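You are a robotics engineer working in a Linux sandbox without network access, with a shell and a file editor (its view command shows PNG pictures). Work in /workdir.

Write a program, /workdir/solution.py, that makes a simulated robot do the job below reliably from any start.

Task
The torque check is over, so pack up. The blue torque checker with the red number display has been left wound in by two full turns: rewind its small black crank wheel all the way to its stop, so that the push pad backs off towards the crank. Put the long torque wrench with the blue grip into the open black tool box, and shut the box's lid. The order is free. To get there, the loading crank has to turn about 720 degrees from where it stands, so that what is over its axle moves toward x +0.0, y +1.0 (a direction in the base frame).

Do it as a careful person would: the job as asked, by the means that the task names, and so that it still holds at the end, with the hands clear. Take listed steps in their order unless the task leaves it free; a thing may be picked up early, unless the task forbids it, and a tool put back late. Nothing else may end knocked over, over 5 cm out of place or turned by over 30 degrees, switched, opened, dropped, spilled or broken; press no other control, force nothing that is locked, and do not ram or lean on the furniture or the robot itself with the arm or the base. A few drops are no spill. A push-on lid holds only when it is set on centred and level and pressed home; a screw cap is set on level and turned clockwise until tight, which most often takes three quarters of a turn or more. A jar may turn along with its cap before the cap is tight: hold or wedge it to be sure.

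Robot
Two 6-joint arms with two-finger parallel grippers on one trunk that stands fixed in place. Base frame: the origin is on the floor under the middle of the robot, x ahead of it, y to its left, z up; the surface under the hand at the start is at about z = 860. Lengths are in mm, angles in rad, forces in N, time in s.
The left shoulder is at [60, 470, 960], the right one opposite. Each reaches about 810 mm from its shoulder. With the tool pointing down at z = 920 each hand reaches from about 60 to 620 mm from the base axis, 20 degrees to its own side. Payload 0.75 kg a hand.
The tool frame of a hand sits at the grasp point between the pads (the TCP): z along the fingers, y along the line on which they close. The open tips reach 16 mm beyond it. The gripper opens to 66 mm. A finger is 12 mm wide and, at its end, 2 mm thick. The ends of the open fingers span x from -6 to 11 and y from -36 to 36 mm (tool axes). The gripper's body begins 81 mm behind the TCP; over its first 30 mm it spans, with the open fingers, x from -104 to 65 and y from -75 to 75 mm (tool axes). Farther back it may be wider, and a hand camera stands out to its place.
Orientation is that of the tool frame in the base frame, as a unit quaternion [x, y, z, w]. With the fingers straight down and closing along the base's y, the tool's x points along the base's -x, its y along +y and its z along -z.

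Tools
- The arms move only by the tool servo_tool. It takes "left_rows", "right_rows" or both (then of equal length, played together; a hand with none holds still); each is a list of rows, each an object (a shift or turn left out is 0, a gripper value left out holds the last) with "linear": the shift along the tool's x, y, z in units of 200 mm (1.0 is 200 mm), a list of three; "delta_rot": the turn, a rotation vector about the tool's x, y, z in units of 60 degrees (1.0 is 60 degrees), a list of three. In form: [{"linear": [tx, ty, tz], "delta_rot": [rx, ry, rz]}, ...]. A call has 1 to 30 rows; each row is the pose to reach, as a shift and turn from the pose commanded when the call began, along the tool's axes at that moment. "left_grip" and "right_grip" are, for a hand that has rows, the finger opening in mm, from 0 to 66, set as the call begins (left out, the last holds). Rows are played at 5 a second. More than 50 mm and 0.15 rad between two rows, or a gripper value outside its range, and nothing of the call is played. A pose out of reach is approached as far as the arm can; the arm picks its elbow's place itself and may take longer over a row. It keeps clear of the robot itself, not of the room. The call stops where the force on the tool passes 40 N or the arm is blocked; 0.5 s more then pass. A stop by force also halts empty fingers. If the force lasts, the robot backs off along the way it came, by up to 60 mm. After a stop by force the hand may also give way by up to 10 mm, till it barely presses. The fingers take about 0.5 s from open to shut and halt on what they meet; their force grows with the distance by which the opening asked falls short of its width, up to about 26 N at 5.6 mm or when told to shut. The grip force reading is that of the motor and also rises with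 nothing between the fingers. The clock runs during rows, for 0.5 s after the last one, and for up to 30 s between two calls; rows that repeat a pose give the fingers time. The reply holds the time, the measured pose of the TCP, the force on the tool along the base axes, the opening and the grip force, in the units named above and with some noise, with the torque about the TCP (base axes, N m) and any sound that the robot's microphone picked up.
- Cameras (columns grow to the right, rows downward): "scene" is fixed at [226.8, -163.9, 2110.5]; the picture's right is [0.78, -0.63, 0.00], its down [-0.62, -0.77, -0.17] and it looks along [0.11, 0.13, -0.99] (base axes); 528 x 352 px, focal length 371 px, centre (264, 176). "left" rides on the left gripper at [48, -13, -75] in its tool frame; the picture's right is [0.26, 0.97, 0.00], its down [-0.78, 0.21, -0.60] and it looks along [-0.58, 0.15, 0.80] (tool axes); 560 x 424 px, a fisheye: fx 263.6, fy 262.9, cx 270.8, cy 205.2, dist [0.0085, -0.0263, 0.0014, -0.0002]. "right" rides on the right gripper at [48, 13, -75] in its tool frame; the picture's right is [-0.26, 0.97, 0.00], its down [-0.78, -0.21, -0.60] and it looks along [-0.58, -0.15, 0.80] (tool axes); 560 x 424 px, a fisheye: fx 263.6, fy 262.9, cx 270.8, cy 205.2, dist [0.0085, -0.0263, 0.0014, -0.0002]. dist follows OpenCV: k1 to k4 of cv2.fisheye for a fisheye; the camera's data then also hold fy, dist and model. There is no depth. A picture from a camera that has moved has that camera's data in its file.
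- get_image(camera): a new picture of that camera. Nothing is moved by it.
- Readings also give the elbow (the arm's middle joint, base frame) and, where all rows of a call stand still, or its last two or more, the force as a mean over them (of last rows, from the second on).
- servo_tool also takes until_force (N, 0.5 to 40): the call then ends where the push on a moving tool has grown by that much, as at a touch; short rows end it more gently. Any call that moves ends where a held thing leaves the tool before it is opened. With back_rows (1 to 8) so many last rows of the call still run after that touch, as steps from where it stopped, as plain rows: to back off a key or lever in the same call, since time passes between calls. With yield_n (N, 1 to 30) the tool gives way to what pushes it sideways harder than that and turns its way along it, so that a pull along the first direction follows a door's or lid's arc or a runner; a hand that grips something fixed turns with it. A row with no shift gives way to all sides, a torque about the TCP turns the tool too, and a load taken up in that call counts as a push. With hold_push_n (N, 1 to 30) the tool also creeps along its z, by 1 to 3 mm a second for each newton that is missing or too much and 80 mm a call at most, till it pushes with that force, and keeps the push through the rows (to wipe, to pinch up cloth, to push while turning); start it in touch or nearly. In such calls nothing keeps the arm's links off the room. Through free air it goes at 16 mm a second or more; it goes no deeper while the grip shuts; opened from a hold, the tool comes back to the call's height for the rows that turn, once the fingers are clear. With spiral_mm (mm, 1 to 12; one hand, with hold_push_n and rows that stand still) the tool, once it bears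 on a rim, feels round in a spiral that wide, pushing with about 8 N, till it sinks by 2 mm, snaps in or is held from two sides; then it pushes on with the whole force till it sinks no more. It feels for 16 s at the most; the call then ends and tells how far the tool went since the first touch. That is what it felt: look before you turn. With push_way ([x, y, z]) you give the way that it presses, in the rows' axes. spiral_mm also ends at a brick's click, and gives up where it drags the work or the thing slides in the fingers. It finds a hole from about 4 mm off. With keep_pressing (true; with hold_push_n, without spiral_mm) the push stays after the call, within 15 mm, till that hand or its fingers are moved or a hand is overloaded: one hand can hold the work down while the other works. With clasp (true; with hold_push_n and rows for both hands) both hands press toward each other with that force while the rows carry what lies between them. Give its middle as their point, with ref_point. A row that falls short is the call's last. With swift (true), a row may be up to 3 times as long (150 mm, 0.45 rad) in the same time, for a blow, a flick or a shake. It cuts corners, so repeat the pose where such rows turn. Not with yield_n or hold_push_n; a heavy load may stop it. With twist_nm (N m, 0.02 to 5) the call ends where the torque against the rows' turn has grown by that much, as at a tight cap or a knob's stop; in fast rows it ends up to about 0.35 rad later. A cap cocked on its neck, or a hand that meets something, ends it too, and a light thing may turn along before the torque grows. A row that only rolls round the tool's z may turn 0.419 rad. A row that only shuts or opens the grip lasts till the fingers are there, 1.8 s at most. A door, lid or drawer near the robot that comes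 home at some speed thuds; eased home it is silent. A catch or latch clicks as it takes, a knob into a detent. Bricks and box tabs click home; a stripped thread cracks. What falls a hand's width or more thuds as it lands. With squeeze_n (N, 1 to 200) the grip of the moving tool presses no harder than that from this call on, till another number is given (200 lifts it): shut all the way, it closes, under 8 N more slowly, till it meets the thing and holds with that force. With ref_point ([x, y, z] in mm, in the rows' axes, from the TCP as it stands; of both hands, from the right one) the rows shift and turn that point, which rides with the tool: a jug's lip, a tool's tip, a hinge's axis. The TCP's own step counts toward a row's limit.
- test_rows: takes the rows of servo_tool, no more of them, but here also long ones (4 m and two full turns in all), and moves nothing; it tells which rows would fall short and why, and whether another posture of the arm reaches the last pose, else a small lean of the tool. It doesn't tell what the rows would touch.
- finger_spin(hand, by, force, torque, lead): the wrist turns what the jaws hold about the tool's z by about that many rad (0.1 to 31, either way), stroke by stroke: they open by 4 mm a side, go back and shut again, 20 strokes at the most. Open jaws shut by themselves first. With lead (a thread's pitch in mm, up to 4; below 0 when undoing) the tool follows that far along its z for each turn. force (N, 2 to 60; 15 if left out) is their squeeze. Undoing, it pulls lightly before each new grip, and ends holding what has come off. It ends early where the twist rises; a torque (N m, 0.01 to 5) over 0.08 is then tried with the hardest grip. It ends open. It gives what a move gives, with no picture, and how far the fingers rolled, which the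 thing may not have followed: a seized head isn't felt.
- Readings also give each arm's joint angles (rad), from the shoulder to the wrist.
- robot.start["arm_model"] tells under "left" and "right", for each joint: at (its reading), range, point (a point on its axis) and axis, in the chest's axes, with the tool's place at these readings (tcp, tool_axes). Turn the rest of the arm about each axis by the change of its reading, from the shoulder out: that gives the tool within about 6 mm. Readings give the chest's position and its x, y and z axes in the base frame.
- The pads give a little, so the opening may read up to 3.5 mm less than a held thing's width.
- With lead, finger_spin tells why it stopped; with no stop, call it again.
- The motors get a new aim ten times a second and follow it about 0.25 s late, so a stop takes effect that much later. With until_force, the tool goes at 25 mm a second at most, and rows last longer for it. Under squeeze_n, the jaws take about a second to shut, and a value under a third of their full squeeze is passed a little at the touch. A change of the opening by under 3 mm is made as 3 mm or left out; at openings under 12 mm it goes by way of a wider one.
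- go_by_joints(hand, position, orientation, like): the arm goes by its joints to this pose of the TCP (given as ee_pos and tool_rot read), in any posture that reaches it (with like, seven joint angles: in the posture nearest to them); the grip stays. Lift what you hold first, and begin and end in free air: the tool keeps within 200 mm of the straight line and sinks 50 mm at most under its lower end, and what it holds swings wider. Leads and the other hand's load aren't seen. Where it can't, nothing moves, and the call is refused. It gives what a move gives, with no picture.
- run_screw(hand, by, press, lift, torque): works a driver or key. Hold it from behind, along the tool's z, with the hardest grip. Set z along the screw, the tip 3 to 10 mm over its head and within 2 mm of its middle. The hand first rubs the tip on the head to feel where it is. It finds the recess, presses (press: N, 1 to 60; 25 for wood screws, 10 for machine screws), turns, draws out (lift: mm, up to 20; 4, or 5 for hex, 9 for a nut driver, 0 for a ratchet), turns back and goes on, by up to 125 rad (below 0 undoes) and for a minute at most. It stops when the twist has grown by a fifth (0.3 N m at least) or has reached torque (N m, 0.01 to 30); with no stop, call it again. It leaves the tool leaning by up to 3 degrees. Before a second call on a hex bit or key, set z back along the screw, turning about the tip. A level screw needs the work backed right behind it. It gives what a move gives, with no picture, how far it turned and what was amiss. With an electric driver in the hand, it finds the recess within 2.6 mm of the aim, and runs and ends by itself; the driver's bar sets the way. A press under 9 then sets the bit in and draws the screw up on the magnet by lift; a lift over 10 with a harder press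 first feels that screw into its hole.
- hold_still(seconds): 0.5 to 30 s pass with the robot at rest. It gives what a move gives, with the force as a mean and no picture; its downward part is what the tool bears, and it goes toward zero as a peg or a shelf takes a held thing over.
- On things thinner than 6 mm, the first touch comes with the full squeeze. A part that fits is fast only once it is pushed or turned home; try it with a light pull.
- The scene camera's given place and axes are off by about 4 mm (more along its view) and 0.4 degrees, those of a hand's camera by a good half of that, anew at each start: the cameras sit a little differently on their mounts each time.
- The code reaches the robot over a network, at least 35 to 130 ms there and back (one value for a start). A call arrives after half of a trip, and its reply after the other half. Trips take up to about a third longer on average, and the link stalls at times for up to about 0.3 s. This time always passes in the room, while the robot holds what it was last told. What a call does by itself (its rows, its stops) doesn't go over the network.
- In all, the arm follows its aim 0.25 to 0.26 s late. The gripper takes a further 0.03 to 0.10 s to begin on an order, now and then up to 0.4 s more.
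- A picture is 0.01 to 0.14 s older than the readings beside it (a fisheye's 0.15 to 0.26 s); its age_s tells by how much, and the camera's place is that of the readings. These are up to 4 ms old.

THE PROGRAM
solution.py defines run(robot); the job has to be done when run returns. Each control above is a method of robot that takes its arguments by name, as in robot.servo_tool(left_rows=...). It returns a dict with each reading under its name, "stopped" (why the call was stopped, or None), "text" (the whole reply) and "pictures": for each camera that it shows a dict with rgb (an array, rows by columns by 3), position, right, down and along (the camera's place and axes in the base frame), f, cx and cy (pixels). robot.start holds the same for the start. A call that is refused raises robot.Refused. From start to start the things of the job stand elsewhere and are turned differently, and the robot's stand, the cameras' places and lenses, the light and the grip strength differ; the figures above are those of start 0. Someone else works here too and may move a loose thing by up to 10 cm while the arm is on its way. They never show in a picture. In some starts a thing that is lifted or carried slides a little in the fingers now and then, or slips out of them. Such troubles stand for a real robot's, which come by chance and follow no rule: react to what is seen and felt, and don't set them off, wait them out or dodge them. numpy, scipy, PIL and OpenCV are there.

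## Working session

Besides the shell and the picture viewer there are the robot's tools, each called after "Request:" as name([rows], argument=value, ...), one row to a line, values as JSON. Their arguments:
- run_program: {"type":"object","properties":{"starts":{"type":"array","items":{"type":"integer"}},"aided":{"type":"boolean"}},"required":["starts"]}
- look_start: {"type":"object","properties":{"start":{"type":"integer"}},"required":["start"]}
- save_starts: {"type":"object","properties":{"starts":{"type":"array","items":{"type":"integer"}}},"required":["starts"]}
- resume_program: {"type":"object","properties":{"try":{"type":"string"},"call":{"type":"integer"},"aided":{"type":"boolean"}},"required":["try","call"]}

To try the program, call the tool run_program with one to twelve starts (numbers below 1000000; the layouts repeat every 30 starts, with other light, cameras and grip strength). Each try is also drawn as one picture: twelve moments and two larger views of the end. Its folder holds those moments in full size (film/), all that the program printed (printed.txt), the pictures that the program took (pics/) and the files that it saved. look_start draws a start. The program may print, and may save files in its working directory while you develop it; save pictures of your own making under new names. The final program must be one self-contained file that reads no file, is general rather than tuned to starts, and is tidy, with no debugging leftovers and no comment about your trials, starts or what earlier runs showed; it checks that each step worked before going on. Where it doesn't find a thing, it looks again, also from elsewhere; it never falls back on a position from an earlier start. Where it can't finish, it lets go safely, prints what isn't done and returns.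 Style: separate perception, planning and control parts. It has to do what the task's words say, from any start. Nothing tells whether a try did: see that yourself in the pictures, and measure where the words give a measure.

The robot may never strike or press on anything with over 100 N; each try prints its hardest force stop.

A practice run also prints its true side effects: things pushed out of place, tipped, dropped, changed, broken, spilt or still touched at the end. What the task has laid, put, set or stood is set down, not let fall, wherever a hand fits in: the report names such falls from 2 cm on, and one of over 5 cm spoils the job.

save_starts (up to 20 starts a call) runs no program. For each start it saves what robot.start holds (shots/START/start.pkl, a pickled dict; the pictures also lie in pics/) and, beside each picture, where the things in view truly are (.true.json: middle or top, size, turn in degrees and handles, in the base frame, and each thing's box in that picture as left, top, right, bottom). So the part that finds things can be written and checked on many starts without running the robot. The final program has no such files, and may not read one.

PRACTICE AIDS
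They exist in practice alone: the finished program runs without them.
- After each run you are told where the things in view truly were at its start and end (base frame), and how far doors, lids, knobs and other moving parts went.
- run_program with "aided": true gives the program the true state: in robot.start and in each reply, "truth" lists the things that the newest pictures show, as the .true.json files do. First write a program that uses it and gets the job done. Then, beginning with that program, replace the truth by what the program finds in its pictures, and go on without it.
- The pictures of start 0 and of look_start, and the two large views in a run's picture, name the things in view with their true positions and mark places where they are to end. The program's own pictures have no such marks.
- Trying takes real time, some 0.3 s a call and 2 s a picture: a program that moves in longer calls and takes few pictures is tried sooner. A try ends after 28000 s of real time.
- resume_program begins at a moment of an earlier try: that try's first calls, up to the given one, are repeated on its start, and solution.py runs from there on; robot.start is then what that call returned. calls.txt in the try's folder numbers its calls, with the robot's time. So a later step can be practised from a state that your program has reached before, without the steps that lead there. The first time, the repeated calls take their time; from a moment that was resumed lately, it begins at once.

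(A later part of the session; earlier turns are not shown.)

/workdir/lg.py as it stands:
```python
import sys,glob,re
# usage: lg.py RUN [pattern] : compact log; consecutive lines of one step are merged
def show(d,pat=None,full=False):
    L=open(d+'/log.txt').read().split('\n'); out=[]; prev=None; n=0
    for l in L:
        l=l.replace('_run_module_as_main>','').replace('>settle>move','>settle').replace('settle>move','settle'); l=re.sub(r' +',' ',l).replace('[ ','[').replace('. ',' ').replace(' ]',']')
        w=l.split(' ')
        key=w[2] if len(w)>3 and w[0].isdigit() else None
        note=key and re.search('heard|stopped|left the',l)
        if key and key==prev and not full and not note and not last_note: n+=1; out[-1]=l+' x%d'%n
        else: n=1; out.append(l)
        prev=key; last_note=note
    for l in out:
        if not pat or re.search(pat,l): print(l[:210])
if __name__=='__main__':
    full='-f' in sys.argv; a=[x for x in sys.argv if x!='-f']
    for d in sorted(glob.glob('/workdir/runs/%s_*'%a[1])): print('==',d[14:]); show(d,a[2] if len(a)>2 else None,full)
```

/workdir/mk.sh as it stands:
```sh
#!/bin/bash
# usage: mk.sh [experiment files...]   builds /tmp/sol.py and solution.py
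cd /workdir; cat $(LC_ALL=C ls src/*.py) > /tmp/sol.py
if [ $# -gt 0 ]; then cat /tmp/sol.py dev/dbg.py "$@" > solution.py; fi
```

```bash
cd /workdir; ls; wc -l src/*.py; python lg.py 042 'stopped|Trouble' | head -40
```

```text
dev
lg.py
mk.sh
mont.py
old
pics
runs
shots
show_truth.py
solution.py
src
start0
v
   94 src/a_geometry.py
  114 src/b_things.py
  258 src/c_perception.py
  125 src/cc_models.py
  179 src/cd_finders.py
  203 src/d_planning.py
  196 src/e_plan_jobs.py
  160 src/g_arm.py
  452 src/h_task.py
 1781 total
== 042_start126
!! Trouble: the wrench is not where it was
== 042_start128
== 042_start129
== 042_start155
!! Trouble: the wrench is not where it was
139 r lay_in_box 57 [462.5 114.7 896.2] o15.3 F [9 12 1] e0.53 W[471, 125, 897] -105/2 p1 B[464, 134] -103 L105.0 stopped in row 26 (right hand): the force on the tool passed its limit at 40 N (the readin
== 042_start159
!! Trouble: the wrench is not where it was
== 042_start99
```

```bash
cd /workdir; cat src/h_task.py
```

```text
# ======================================================================================
# The task
# ======================================================================================

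class Workplace:
    """The two arms, and what the cameras have shown of the bench."""
    SPOTS = [(430, y, BENCH) for y in (-350, 350, 0)]

    def __init__(self, robot):
        self.robot = robot
        self.arms = {side: Arm(robot, side) for side in ("left", "right")}
        self.kins = {side: arm.kin for side, arm in self.arms.items()}
        self.scene = self.box = self.checker = self.wrench = None
        self.clutter, self.doubts, self.clicks_at_rest = [], [], 0

    @property
    def joints(self):
        return {side: arm.joints for side, arm in self.arms.items()}

    @property
    def clicks(self):
        return self.clicks_at_rest + sum(arm.clicks for arm in self.arms.values())

    def view(self, camera):
        reply = self.robot.get_image(camera=camera)
        picture = reply["pictures"][camera]
        self.clicks_at_rest += "click" in reply["text"]
        if camera == "scene":
            parts = [arm_spheres(arm.kin, arm.joints, hand_spheres(arm.opening, tips=True))
                     for arm in self.arms.values()]
            return View(picture, np.vstack([np.column_stack(part) for part in parts]))
        arm = self.arms[camera]
        fingers = finger_spheres(arm.opening)
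        return View(picture, np.column_stack([carry(arm.pose, fingers[:, :3]), fingers[:, 3]]))

    def search(self, name, find, open_box=None):
        """Looks for a thing in the scene; failing that, with the hands elsewhere and with their cameras."""
        found = find(self.scene)
        for spot in ([open_box.pose[:3, 3]] if open_box else []) + self.SPOTS:
            if found is not None:
                break
            rating, side, pose = plan_lookout(self.kins, spot, self.obstacles(self.box, self.checker))
            if rating > 0:
                self.travel(self.arms[side], pose)
                view = self.view(side)
                if open_box:
                    align_view(view, self.arms[side].pose, open_box)
                found = find(view) or find(self.view("scene"))
                self.withdraw()
        if found is None:
            raise Trouble(f"the {name} is not to be seen")
        return found

    def survey(self, with_wrench=False):
        """Brings the hands out of the way and finds the things anew."""
        self.withdraw()
        self.scene = self.view("scene")
        self.box = self.search("tool box", lambda view: find_box(view, self.box))
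        self.checker = find_checker(self.scene, solids_of(self.box)) or self.checker
        self.wrench = None
        if with_wrench:
            self.wrench = self.search("wrench", lambda view: find_wrench(view, self.box, solids_of(self.checker)),
                                      self.box if self.box.is_open else None)
        self.clutter = find_clutter(self.scene, solids_of(self.box, self.checker, self.wrench))

    def casts_doubt(self, known, seen):
        """Tells whether a sighting belies a thing's known place. An arm in view can mislead, so a repeat does not."""
        if alike(known, seen) or any(alike(known, place) and alike(seen, sighting) for place, sighting in self.doubts):
            return False
        self.doubts.append((known, seen))
        return True

    def box_has_moved(self, view):
        """Tells whether the view shows the box elsewhere than it was known to be, and notes its new place."""
        seen = find_box(view, self.box)
        if seen is None or seen.is_open != self.box.is_open or not self.casts_doubt(self.box, seen):
            return False
        self.box = seen
        return True

    def obstacles(self, *things):
        """For each arm: the things, the other arm, the room and the clutter."""
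        walls = self.checker.surroundings() if self.checker else []
        common = BENCH_SOLIDS + walls + self.clutter + solids_of(*things)
        return {side: common + arm_solids(other.kin, other.joints)
                for side, other in zip(self.arms, reversed(self.arms.values()))}

    def travel(self, arm, goal):
        """Takes an arm to a goal around all that is known."""
        arm.travel(goal, self.obstacles(self.box, self.checker, self.wrench)[arm.side])

    def withdraw(self):
        """Takes both arms back to where they started, clear of the bench."""
        for arm in self.arms.values():
            if np.linalg.norm(arm.short_of(arm.home)) > 20:
                self.travel(arm, arm.home)


def chosen(plan, what):
    """The arm's side and the details of a rated plan, if it is good enough."""
    rating, side, details = plan
    if rating < -32:
        raise Trouble(f"no hand has the room and reach to {what}")
    return side, details


class WrenchJob:
    """Takes the wrench from where it lies and lays it on the floor of the box."""
    undone = "the wrench is not laid in the box"
    LEAST_HELD, LEAST_GRIP, TIGHT, DROOPS = 10, 19.5, 6, rad(8)

    def __init__(self, place):
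        self.place, self.taken_from = place, None
        self.in_box = self.unset = False
        self.droops = 0

    def is_done(self):
        place, self.in_box = self.place, False
        for arm in self.carriers():
            self.put_back(arm)
        place.survey(with_wrench=True)
        self.in_box = place.box.holds(place.wrench.ends()).all()
        return self.in_box and not self.unset

    def work(self):
        place = self.place
        if not place.box.is_open:
            raise Trouble("the lid of the box is not open")
        setting = place.kins, place.wrench, place.box, place.obstacles(place.box, place.checker)
        picking = plan_pick(*setting)
        if picking[0] < self.TIGHT and not self.in_box:
            sliding = plan_sliding(*setting, free_slides(place.scene, place.wrench))
            if sliding[0] > picking[0] + 5:
                side, (grasp, shift) = chosen(sliding, "slide the wrench clear")
                return self.slide(place.arms[side], grasp, shift)
        side, grasp = chosen(picking, "move the wrench")
        arm, in_hand = place.arms[side], np.linalg.inv(grasp)
        self.take(arm, grasp)
        self.lift(arm, in_hand)
        return self.lay_in_box(arm, self.carry_over_box(arm, in_hand))

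    def check_hold(self, arm, by_shaft=False):
        if arm.opening < self.LEAST_HELD:
            raise Trouble("the wrench is not in the fingers")
        if by_shaft and arm.opening > self.LEAST_GRIP:
            raise Trouble("the fingers are not on the wrench's shaft")

    def check_still(self):
        """Makes sure that nobody has moved the wrench or the box."""
        place = self.place
        view = place.view("scene")
        if place.box_has_moved(view):
            raise Trouble("the box has been moved")
        if place.casts_doubt(place.wrench, find_wrench(view, place.box, solids_of(place.checker), place.wrench)):
            raise Trouble("the wrench is not where it was")

    def approach(self, arm, grasp):
        """Brings the open fingers over the wrench, and returns its pose as this arm's readings have it."""
        place, wrench = self.place, self.place.wrench
        arm.grip(PICK_OPENING)
        place.travel(arm, shifted(wrench.pose @ grasp, LOOK_HEIGHT * Z))
        self.check_still()
        arm.settle(shifted(wrench.pose @ grasp, CLOSE_LOOK_HEIGHT * Z), 15)
        self.check_still()
        wrench = sight_lying_wrench(place.view(arm.side), wrench, LIGHT if self.in_box else COOL) or wrench
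        arm.settle(shifted(wrench.pose @ grasp, 45 * Z))
        return wrench.pose

    def come_down(self, arm, hold):
        """Lowers the fingers around the wrench to the ground that it lies on, and shuts them."""
        arm.grip(AROUND_OPENING)
        arm.move(shifted(hold, 22 * Z), 8)
        arm.touch_down(shifted(hold, 22 * Z), 40)
        self.pinch(arm)

    def pinch(self, arm):
        arm.grip(DROP_OPENING - 3)
        arm.touch_down(arm.pose, 16)
        arm.grip(0)

    def regrip(self, arm, hold):
        arm.grip(AROUND_OPENING - 3)
        arm.move(shifted(hold, 3 * Z), 8)
        self.pinch(arm)

    def leave(self, arm):
        arm.grip(AROUND_OPENING)
        arm.move(shifted(arm.pose, 60 * Z), 12)

    def slide(self, arm, grasp, shift):
        lying = self.approach(arm, grasp)
        try:
            self.come_down(arm, lying @ grasp)
            self.check_hold(arm)
            arm.move(shifted(arm.pose, 3 * Z))
            arm.move(shifted(arm.pose, shift), 6)
        finally:
            self.leave(arm)

    def take(self, arm, grasp):
        """Takes the wrench's shaft where it balances, which is measured from the start of its grip."""
        lying, way = self.approach(arm, grasp), way_to_grip(grasp)
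        try:
            self.come_down(arm, lying @ grasp)
            self.check_hold(arm, by_shaft=True)
            first, along = arm.pose, lying[:3, 0]
            self.regrip(arm, shifted(first, (self.feel_for_grip(arm, along, way) - way) * along))
            self.check_hold(arm, by_shaft=True)
        except Trouble:
            self.leave(arm)
            raise

    def feel_for_grip(self, arm, along, aim):
        """How far along the shaft the fingers begin to shut on the thick grip, which is expected at `aim`."""
        first, thin, thick = arm.pose, -np.inf, np.inf
        for tolerance in (10, 10, 10, 10, 10, 12, 13, 14, 15):
            self.regrip(arm, shifted(first, aim * along))
            self.check_hold(arm)
            if arm.opening > self.LEAST_GRIP:
                thick = -arm.short_of(first) @ along
            else:
                thin = -arm.short_of(first) @ along
            aim = thick - 12 if np.isinf(thin) else thin + 12 if np.isinf(thick) else (thin + thick) / 2
            if thick - thin < tolerance:
                return aim
        raise Trouble("the wrench's grip is not to be felt")

    def lift(self, arm, in_hand):
        """Lifts the wrench and looks whether it stays level. If not, a new hold is tried, but only twice."""
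        before = self.place.view(arm.side)
        self.place.wrench, self.taken_from, self.unset = None, arm.pose, True
        arm.load = wrench_spheres(in_hand)
        arm.move(shifted(self.taken_from, LOOK_HEIGHT * Z), 12)
        self.check_hold(arm)
        droop = held_wrench_droop(before, self.place.view(arm.side), Wrench(arm.pose @ unrolled(in_hand)))
        if abs(droop) > self.DROOPS:
            arm.load = np.vstack([arm.load, wrench_spheres(unrolled(in_hand) @ frame(rotation=turn(Y, droop)))])
            self.droops += 1
            if self.droops <= 2:
                raise Trouble("the wrench droops in the fingers")

    def carry_over_box(self, arm, in_hand):
        """Brings the wrench over the box, looks where it has got to, and returns its corrected way down."""
        place, upright = self.place, unrolled(in_hand)
        for _ in range(3):
            solids = place.obstacles(place.box, place.checker)[arm.side]
            rating, path = plan_placing(arm.kin, place.box, in_hand, solids, arm.joints)
            chosen((rating, arm.side, path), "lay the wrench in the box")
            self.reach_out(arm, path[0])
            view = place.view("scene")
            if not place.box_has_moved(view):
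                offset = held_wrench_offset(view, Wrench(arm.pose @ upright), place.box.solids())
                first, *others = path @ frame(-upright[:3, :3] @ offset)
                return np.array([arm.pose, shifted(first, -20 * Z), *others])
        raise Trouble("the box does not stay in its place")

    def reach_out(self, arm, goal):
        """Carries the wrench to a goal. A stretched arm can't bring it back, so a stop close to the goal will do."""
        try:
            self.place.travel(arm, goal)
        except Trouble:
            if arm.bend > arm.STRETCHED or np.linalg.norm(arm.short_of(goal)) > 55:
                raise
        self.check_hold(arm)

    def lay_in_box(self, arm, path):
        way = pose_way(path[:-1], 12, 0.04)
        try:
            arm.follow(way[1:])
            arm.settle(way[-1])
            self.set_down(arm, way[-1], 56, DROP_OPENING)
        finally:
            arm.back_out(way)

    def set_down(self, arm, start, reach, opening):
        arm.touch_down(start, reach)
        self.check_hold(arm)
        arm.grip(opening)
        self.unset = False

    def carriers(self):
        """The arms that hold the wrench; one that it has slipped from is marked as empty."""
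        for arm in self.place.arms.values():
            if arm.opening < self.LEAST_HELD:
                arm.load = NO_LOAD
        return [arm for arm in self.place.arms.values() if arm.is_loaded]

    def put_back(self, arm):
        """Sets the held wrench down where it was taken from."""
        over, near = (shifted(self.taken_from, height * Z) for height in (LOOK_HEIGHT, 20))
        self.place.travel(arm, over)
        arm.move(near, 8)
        self.set_down(arm, near, 32, AROUND_OPENING)
        arm.move(over, 12)

    def give_up(self):
        """Sets a wrench that is still held down on whatever lies below."""
        for arm in self.carriers():
            with reporting(self.place.robot):
                self.set_down(arm, arm.pose, arm.pose[2, 3] - BENCH, AROUND_OPENING)
                self.leave(arm)


class LidJob:
    """Tips the lid forward and presses it into its catch."""
    undone = "the lid of the box is not shut and latched"

    def __init__(self, place):
        self.place, self.clicks_before = place, place.clicks

    def is_done(self):
        self.place.survey()
        return not self.place.box.is_open and self.place.clicks > self.clicks_before

    def work(self):
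        if self.place.box.is_open:
            self.tip()
        else:
            self.press()

    def reach_for(self, planner, what):
        """Plans a stroke on the lid and brings the shut fingers to its start."""
        place = self.place
        side, path = chosen(planner(place.kins, place.joints, place.box, place.obstacles(place.checker)), what)
        arm = place.arms[side]
        arm.grip(0)
        place.travel(arm, path[0])
        if place.box_has_moved(place.view("scene")):
            raise Trouble("the box has been moved")
        return arm, path

    def tip(self):
        place = self.place
        arm, path = self.reach_for(plan_tipping, "tip the lid")
        way = pose_way(path, 10)
        try:
            arm.follow(way[1:])
        except Trouble:
            arm.back_out(way)
            raise
        place.box = find_box(place.view("scene"), place.box) or replace(place.box, lid=Box.ON_CATCH)

    def press(self):
        arm, (over, on) = self.reach_for(plan_pressing, "press the lid")
        clicks = arm.clicks
        arm.move(shifted(on, 18 * Z), 8)
        for depth in range(-12, 53, 4):
            if not arm.attempt([shifted(on, -depth * Z)]) or arm.clicks > clicks:
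                break
        arm.move(over, 12)


class CrankJob:
    """Turns the crank stroke by stroke, with a look after each, until it goes no farther."""
    undone = "the crank is not wound back to its stop"
    WOUND_IN, STALLED = rad(720), rad(8)
    OPENING, SQUEEZE, WHEEL_READS = 36, 20, (8, 18)

    def __init__(self, place):
        self.place, self.at_stop = place, False
        self.first_angle, self.angle = None, 0.0

    def is_done(self):
        self.place.withdraw()
        return self.at_stop

    def work(self):
        place = self.place
        if place.checker is None:
            place.checker = place.search("torque checker", lambda view: find_checker(view, solids_of(place.box)))
        plan = plan_cranking(place.kins, place.checker, place.obstacles(place.box))
        side, (lean, roll) = chosen(plan, "turn the crank")
        arm, lookout = place.arms[side], crank_lookout(place.checker, lean)
        checker = self.sight(arm, lookout)
        while self.angle - self.first_angle < 1.6 * self.WOUND_IN:
            before = self.angle
            resisted = not self.stroke(arm, *crank_stroke(checker, lean, roll, self.angle))
            checker = self.sight(arm, lookout)
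            if self.angle - before < self.STALLED:
                self.at_stop = resisted and self.angle - self.first_angle > 0.96 * self.WOUND_IN
                if self.at_stop:
                    return
                raise Trouble("the crank did not follow the hand")
        raise Trouble("the crank turns on without a stop")

    def sight(self, arm, lookout):
        """Notes how the crank stands, and returns the checker's place as this arm's readings have it."""
        place = self.place
        arm.grip(WIDEST_OPENING)
        place.travel(arm, lookout)
        seen = sight_crank(place.view(arm.side), arm.pose, place.checker, solids_of(place.box))
        if seen is None:
            raise Trouble("the hand's camera does not show the crank")
        checker, angle = seen
        self.angle += wrap(angle - self.angle)
        if self.first_angle is None:
            self.first_angle = self.angle
        return checker

    def stroke(self, arm, pinch, path):
        """Takes the crank along a path. Returns False if it resisted on the way."""
        back = -70 * path[0, :3, 2]
        arm.grip(self.OPENING if pinch else 0)
        self.place.travel(arm, shifted(path[0], back))
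        try:
            arm.settle(path[0], 10)
            if pinch:
                arm.grip(0, self.SQUEEZE)
                if not self.WHEEL_READS[0] < arm.opening < self.WHEEL_READS[1]:
                    raise Trouble("the crank's wheel is not in the fingers")
            return arm.drive(path)
        finally:
            arm.relax()
            if pinch:
                arm.grip(self.OPENING)
            arm.move(shifted(arm.pose, back), 12)


@contextmanager
def reporting(robot):
    """Prints what goes wrong, and lets the program go on."""
    try:
        yield
    except (Trouble, robot.Refused) as trouble:
        print(f"Trouble: {trouble}")


def carry_out(job, tries):
    """Works at a job until it checks out as done."""
    for tries_left in range(tries, -1, -1):
        with reporting(job.place.robot):
            if job.is_done():
                return True
            if tries_left:
                job.work()
    return False


def run(robot):
    place, undone = Workplace(robot), []
    wrench = WrenchJob(place)
    if not carry_out(wrench, 12):
        wrench.give_up()
        if not carry_out(wrench, 0):
            undone.append(wrench.undone)
    if not (wrench.in_box and carry_out(LidJob(place), 7)):
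        undone.append(LidJob.undone)
    if not carry_out(CrankJob(place), 8):
        undone.append(CrankJob.undone)
    print("Not done: " + "; ".join(undone) if undone else "All done.")
```

```bash
cd /workdir; grep -n '' runs/042_start155/log.txt | sed -n '125,150p' | cut -c1-420; cat src/g_arm.py
```

```text
125:253 l press>move 11 [ 409.3  210.9 1089. ] o0.0 F [-18  13 -12] e0.89  W[475, 130, 877] -106/0 p0 B[464, 134] -103 L-0.0
126:259 l withdraw>travel>travel 26 [ 297.3  472.9 1161.9] o0.0 F [11 -1  9] e1.38  W[475, 130, 877] -106/0 p0 B[464, 134] -103 L-0.0
127:  # find_box [462.2 132.3 860. ] -103.2 lid 2 w135 q0.15  w87 q0.49 
128:  # find_checker [569.6 417.2 915. ] 0.2  w241 q0.61 
129:  # plan_cranking 25 left [30. 90.]
130:266 l sight>grip 4 [ 295.4  473.7 1161.3] o65.7 F [11 -2 10] e1.39  W[475, 130, 877] -106/0 p0 B[464, 134] -103 L-0.0
131:269 l sight>travel>travel 13 [ 524.4  461.9 1025.1] o65.7 F [-18  -3  -5] e1.20  C0.0 peg[11.7  1.1 85.2]
132:  # sight_crank [569.  416.4 905.2] a0 true [570.0, 420.0, 915.0] w179 q0.56 [569.01 416.41 905.18   0.     0.06   0.04  -0.08]
133:275 l stroke>grip 4 [ 527.7  462.5 1025.2] o0.0 F [-7 -1  0] e1.20  C0.0 peg[15.9  0.9 84.9]
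134:279 l stroke>travel>travel 13 [ 508.6  423.5 1003.6] o0.0 F [17  4  2] e1.37  C0.0 peg[-24.  -10.3  50.4]
135:281 l stroke>settle>move 7 [519.  389.  945.5] o0.0 F [3 1 6] e1.45  C0.0 peg[-24.5 -11.2 -17.9]
136:282 l stroke>drive 3 [521.8 399.3 949.4] o0.0 F [-17  -5  -2] e1.43  C6.1 peg[-21.   -7.3 -11.9]
137:283 l stroke>drive 3 [521.9 412.7 948.2] o0.0 F [-4 -4  5] e1.43  C25.7 peg[-19.9  -6.7  -9.2]
138:284 l stroke>drive 3 [521.9 427.2 940.6] o0.0 F [ 4  0 10] e1.44  C51.2 peg[-18.9  -6.2  -5.9]
139:286 l stroke>drive 3 [522.6 435.  927.4] o0.0 F [3 0 9] e1.46  C77.7 peg[-19.1  -5.3  -4. ]
140:287 l stroke>drive 3 [523.  435.6 917.1] o0.0 F [ 2  1 10] e1.47  C95.5 peg[-19.3  -5.   -4.6]
141:288 l stroke>relax 1 [522.8 435.8 916.8] o0.0 F [-11  -2  -3] e1.47  C96.2 peg[-19.5  -5.   -3.8]
142:289 l stroke>move 6 [511.1 469.4 972.1] o0.0 F [ 0 -2 -8] e1.39  C96.2 peg[-17.8  -5.2  62. ]
143:291 l sight>grip 4 [510.8 469.9 973.9] o65.7 F [ 2 -1 -8] e1.39  C96.2 peg[-18.4  -5.1  63.8]
144:294 l sight>travel>travel 12 [ 527.   462.7 1024.1] o65.7 F [-19  -3  -6] e1.20  C96.2 peg[ 17.3  49.3 100.6]
145:  # sight_crank [567.  415.5 906.6] a88 true [570.0, 420.0, 915.0] w186 q0.55 [567.04 415.52 906.61   0.     0.07   0.04  -0.1 ]
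146:300 l stroke>grip 4 [ 527.9  462.4 1024.7] o35.7 F [-13  -2  -3] e1.19  C96.2 peg[ 18.6  49.8 100.8]
147:304 l stroke>travel>travel 19 [ 558.3  437.2 1001.4] o35.7 F [-24  -2  -6] e0.89  C96.2 peg[-60.5  30.7  69.7]
148:307 l stroke>settle>move 12 [557.2 400.8 940.1] o35.7 F [4 1 7] e1.07  C96.2 peg[-61.8  29.6  -1.6]
149:308 l stroke>settle>move 1 [556.8 399.8 939. ] o35.7 F [21  0 -1] e1.07  C96.2 peg[-61.7  29.9  -3.2]
150:309 l stroke>settle>move 1 [555.5 401.6 940.7] o35.7 F [ 9 -1 -4] e1.08  C96.2 peg[-61.3  28.1  -1. ]


# ======================================================================================
# Control
# ======================================================================================

NO_LOAD = np.empty((0, 4))


class Arm:
    """Drives one arm. The soft joints trail their command, so each command leads by that lag.

    At long reach the shoulder is too weak to raise a load, and the joints' friction reads as a large force.
    So there the arm goes slowly, makes no fine corrections, and doesn't pull up its shoulder on the way down.
    """
    LAG = np.array([0.003, 0.018, 0.010, 0.005, 0.005, 0.005])
    SAG = np.array([0, 0.010, 0.003, 0, 0, 0])
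    ROWS_PER_CALL = 30
    STRETCHED, NEARLY_STRAIGHT = 1.0, 0.8

    def __init__(self, robot, side):
        self.robot, self.side = robot, side
        self.kin = Kinematics(robot.start["arm_model"][side], np.array(robot.start["chest position"]))
        self.reading = robot.start
        self.home = self.commanded = self.pose
        self.sense = np.zeros(6)
        self.bias = np.array([0, -0.010, 0, 0, 0, 0])
        self.clicks, self.load = 0, NO_LOAD

    @property
    def pose(self):
        rotation = Rotation.from_quat(self.reading[self.side + "_tool_rot"]).as_matrix()
        return frame(self.reading[self.side + "_ee_pos"], rotation)

    @property
    def joints(self):
        return self.kin.joints(self.pose)

    @property
    def bend(self):
        return self.kin.elbow_bend(self.joints)

    @property
    def is_loaded(self):
        return len(self.load) > 0

    @property
    def opening(self):
        return self.reading[self.side + "_opening"]

    def short_of(self, goal):
        return goal[:3, 3] - self.pose[:3, 3]

    def _play(self, commands, **options):
        """Sends commanded poses as rows. Returns False if the robot stopped the move."""
        for first in range(0, len(commands), self.ROWS_PER_CALL):
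            part = commands[first:first + self.ROWS_PER_CALL]
            rows = [{"linear": (step[:3, 3] / 200).tolist(),
                     "delta_rot": (rotation_vector(step[:3, :3]) / rad(60)).tolist()}
                    for step in np.linalg.inv(self.commanded) @ np.array(part)]
            self.reading = self.robot.servo_tool(**{self.side + "_rows": rows}, **options)
            self.clicks += "click" in self.reading["text"]
            self.commanded = part[-1]
            if self.reading["stopped"]:
                self.commanded, self.sense = self.pose, np.zeros(6)
                return False
        return True

    def attempt(self, poses):
        """Takes the tool through the poses. Returns False if the robot stopped it."""
        before, height, commands = self.joints, self.pose[2, 3], [self.commanded]
        for pose, q in zip(poses, self.kin.joints(np.array(poses))):
            self.sense = np.clip(self.sense + (q - before) / 0.004, -1, 1)
            if pose[2, 3] < height - 2 and self.kin.elbow_bend(q) < self.STRETCHED:
                self.sense[1] = 1
            before, height = q, pose[2, 3]
            for command in self.paced(commands[-1], q + self.LAG * self.sense + self.bias - self.SAG * self.is_loaded):
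                commands += list(pose_line(commands[-1], command, 45, 0.14))
        return self._play(commands[1:])

    def paced(self, start, goal):
        """Poses from a start pose to goal joints, which lie the closer the longer the reach is."""
        q = self.kin.joints(start)
        pace = np.interp(self.kin.elbow_bend(np.array([q, goal])).min(), (0.95, 1.35), (0.016, 0.08))
        return self.kin.pose(np.linspace(q, goal, 2 + int(np.abs(goal - q)[1:3].max() / pace))[1:])

    def follow(self, poses):
        """Takes the tool through free air. After a stop at long reach it goes on, as long as it is on its way."""
        poses = np.array(poses)
        for _ in range(10):
            if self.attempt(poses):
                return
            astray = np.linalg.norm(poses[:, :3, 3] - self.pose[:3, 3], axis=1).min() > 35
            if astray or "force" not in self.reading["stopped"] or self.bend > self.STRETCHED:
                break
            poses = self.rest_of(poses)
        raise Trouble(f"the {self.side} arm was stopped: {self.reading['stopped']}")

    def rest_of(self, poses):
        """The poses of a way that still lie ahead of the arm."""
        nearest = np.argmin(np.abs((self.kin.joints(poses) - self.joints) * SWAY).sum(1))
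        return poses[min(nearest + 1, len(poses) - 1):]

    def back_out(self, way):
        """Goes back along a way, from as far as the tool has got."""
        self.follow(self.rest_of(way[::-1]))

    def move(self, goal, step=20):
        self.follow(pose_line(self.pose, goal, step))

    def settle(self, goal, step=20, within=3):
        """Moves straight to a goal in free air and corrects what the joints fall short."""
        for _ in range(3):
            if np.linalg.norm(self.short_of(goal)) < (within if self.bend > self.NEARLY_STRAIGHT else 16):
                break
            self.move(goal, step)
            if np.linalg.norm(self.short_of(goal)) > 32:
                raise Trouble(f"the {self.side} arm is held back")
            if self.bend > self.STRETCHED:
                self.bias = np.clip(self.bias + 0.6 * (self.kin.joints(goal) - self.joints), -0.04, 0.04)

    def travel(self, goal, solids):
        """Goes to a goal by a way on which the arm and its load keep clear of the solids."""
        hand = np.vstack([hand_spheres(self.opening, tips=True), self.load])
        self.follow(self.kin.pose(plan_route(self.kin, self.joints, self.kin.joints(goal), hand, solids)))
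        self.settle(goal, within=7)

    def drive(self, path, piece=12, most_lead=17):
        """Drives a load along a closely spaced path, leading as far as it takes. Returns False if the load resists."""
        places, here, lead = path[:, :3, 3], 0, 0.0
        for _ in range(len(path) // 3 + 4):
            goal = min(here + piece, len(path) - 1)
            way = unit(places[goal] - places[here])
            went = self.attempt(shifted(path[np.linspace(here, goal, 4).astype(int)[1:]], lead * way))
            reached = np.argmin(np.linalg.norm(places - self.pose[:3, 3], axis=1))
            if reached > len(path) - 4:
                return True
            if not went or (lead == most_lead and reached < here + 2):
                break
            here, lead = reached, np.clip(lead + 0.7 * self.short_of(path[goal]) @ way, 0, most_lead)
        return False

    def touch_down(self, start, reach):
        """Lowers the tool from `start` in small steps until something bears it, and lets it rest there."""
        for depth in np.arange(4, reach + 1, 4):
            goal, before = shifted(start, -depth * Z), self.pose
            if self.attempt([goal]) and self.short_of(before)[2] < 1.7:
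                borne = self.reading[self.side + "_force"][2] > 7
                if -self.short_of(goal)[2] > (6 if borne else 24):
                    break
        self.relax()

    def relax(self):
        """Stops pressing: commands the pose that the tool has."""
        self.sense = np.zeros(6)
        self.attempt([self.pose])

    def grip(self, opening, squeeze=200):
        self.load = NO_LOAD
        self._play([self.commanded] * 4, **{self.side + "_grip": opening, "squeeze_n": squeeze})
```

```bash
cd /workdir; grep -n -B14 -A14 'stopped in row' runs/042_start155/log.txt | cut -c1-620
```

```text
65-99 r regrip>pinch>grip 4 [ 450.9 -300.8  885.4] o15.6 F [2 4 0] e2.08  W[486, -299, 873] -163/2 p0 B[464, 134] -103 L105.0
66-101 r take>regrip>grip 4 [ 451.  -300.8  885.5] o37.5 F [2 2 0] e2.08  W[486, -299, 873] -163/0 p0 B[464, 134] -103 L105.0
67-102 r take>regrip>move 4 [ 473.9 -295.   886.1] o37.5 F [-11  -8   2] e1.98  W[486, -299, 873] -163/0 p0 B[464, 134] -103 L105.0
68-104 r regrip>pinch>grip 4 [ 474.6 -295.6  885.8] o27.6 F [-10  -5   3] e1.98  W[486, -299, 873] -163/0 p0 B[464, 134] -103 L105.0
69-104 r regrip>pinch>touch_down 1 [ 476.9 -294.7  885.3] o27.6 F [1 3 5] e1.98  W[486, -299, 873] -163/0 p0 B[464, 134] -103 L105.0
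70-105 r regrip>pinch>touch_down 1 [ 475.7 -295.4  883.1] o27.3 F [ 3  5 10] e1.98  W[486, -299, 873] -163/0 p0 B[464, 134] -103 L105.0
71-106 r regrip>pinch>touch_down 1 [ 475.7 -295.3  883.1] o27.3 F [ 0  1 14] e1.99  W[486, -299, 873] -163/0 p0 B[464, 134] -103 L105.0
72-107 r pinch>touch_down>relax 1 [ 475.5 -295.5  883.3] o27.6 F [ 6  6 -3] e1.99  W[486, -299, 873] -163/0 p0 B[464, 134] -103 L105.0
73-108 r regrip>pinch>grip 4 [ 475.4 -295.6  883.3] o15.3 F [6 5 0] e1.99  W[486, -301, 873] -163/1 p0 B[464, 134] -103 L105.0
74-111 r lift>move 10 [ 475.8 -297.   990.8] o15.3 F [  0   0 -15] e1.84  W[488, -299, 982] -162/2 p1 B[464, 134] -103 L105.0
75-  # held_wrench_droop 0
76-124 r reach_out>travel>travel 55 [ 475.   110.9 1102.6] o15.3 F [-15 -15  -5] e0.68  W[488, 117, 1114] -106/31 p30 B[464, 134] -103 L105.0
77-  # find_box [463.4 131.5 860. ] -103.1 lid 105 w112 q0.54  w80 q0.27 
78-  # held_wrench_offset [ 2.1 12.9  0. ] w45 q0.79 [ 2.11 12.94  0.   -0.05  0.  ]
79:139 r lay_in_box 57 [462.5 114.7 896.2] o15.3 F [ 9 12  1] e0.53  W[471, 125, 897] -105/2 p1 B[464, 134] -103 L105.0 stopped in row 26 (right hand): the force on the tool passed its limit at 40 N (the readin
80-140 r lay_in_box 3 [463.  117.4 907.2] o15.3 F [-22 -29  -8] e0.49  W[471, 128, 908] -105/3 p2 B[464, 134] -103 L105.0
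81-141 r lay_in_box>set_down>touch_down 2 [463.4 116.9 903.7] o15.3 F [5 7 2] e0.50  W[471, 128, 904] -105/3 p2 B[464, 134] -103 L105.0
82-142 r lay_in_box>set_down>touch_down 1 [463.4 116.8 900.4] o15.3 F [5 7 2] e0.52  W[472, 127, 901] -105/3 p2 B[464, 134] -103 L105.0
83-143 r lay_in_box>set_down>touch_down 1 [463.1 116.5 896.9] o15.3 F [5 8 3] e0.53  W[472, 127, 897] -105/3 p2 B[464, 134] -103 L105.0
84-144 r lay_in_box>set_down>touch_down 1 [463.1 117.3 895.5] o15.3 F [ -7 -11   0] e0.53  W[471, 128, 896] -105/3 p2 B[464, 134] -103 L105.0
85-144 r lay_in_box>set_down>touch_down 1 [463.5 118.5 894.8] o15.3 F [6 6 3] e0.54  W[472, 129, 895] -105/3 p3 B[464, 134] -103 L105.0
86-145 r lay_in_box>set_down>touch_down 1 [462.6 117.3 888.6] o15.3 F [5 6 3] e0.55  W[471, 128, 889] -105/3 p2 B[464, 134] -103 L105.0
87-146 r lay_in_box>set_down>touch_down 1 [461.6 117.5 883.9] o15.3 F [-21 -28  -4] e0.55  W[470, 128, 885] -105/3 p2 B[464, 134] -103 L105.0
88-147 r lay_in_box>set_down>touch_down 1 [462.5 118.1 879.7] o15.0 F [-17 -24  -1] e0.55  W[471, 128, 880] -105/3 p1 B[464, 134] -103 L105.0
89-148 r lay_in_box>set_down>touch_down 2 [463.6 119.  877.2] o15.3 F [4 5 3] e0.55  W[473, 129, 878] -105/3 p0 B[464, 134] -103 L105.0
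90-149 r lay_in_box>set_down>touch_down 1 [464.3 120.8 876.8] o15.3 F [16 19  7] e0.56  W[474, 131, 877] -105/3 p0 B[464, 134] -103 L105.0
91-150 r lay_in_box>set_down>touch_down 1 [464.2 120.8 876.9] o15.0 F [-3 -6  3] e0.56  W[474, 131, 877] -105/2 p0 B[464, 134] -103 L105.0
92-151 r lay_in_box>set_down>touch_down 1 [464.2 120.7 876.9] o15.0 F [7 9 8] e0.56  W[474, 131, 877] -105/2 p0 B[464, 134] -103 L105.0
93-152 r set_down>touch_down>relax 3 [465.4 120.5 876.6] o15.0 F [-4 -4 -7] e0.57  W[475, 130, 877] -106/2 p0 B[464, 134] -103 L105.0
```

```bash
cd /workdir; ./mk.sh dev/none.py; wc -l solution.py
```

```text
1846 solution.py
```

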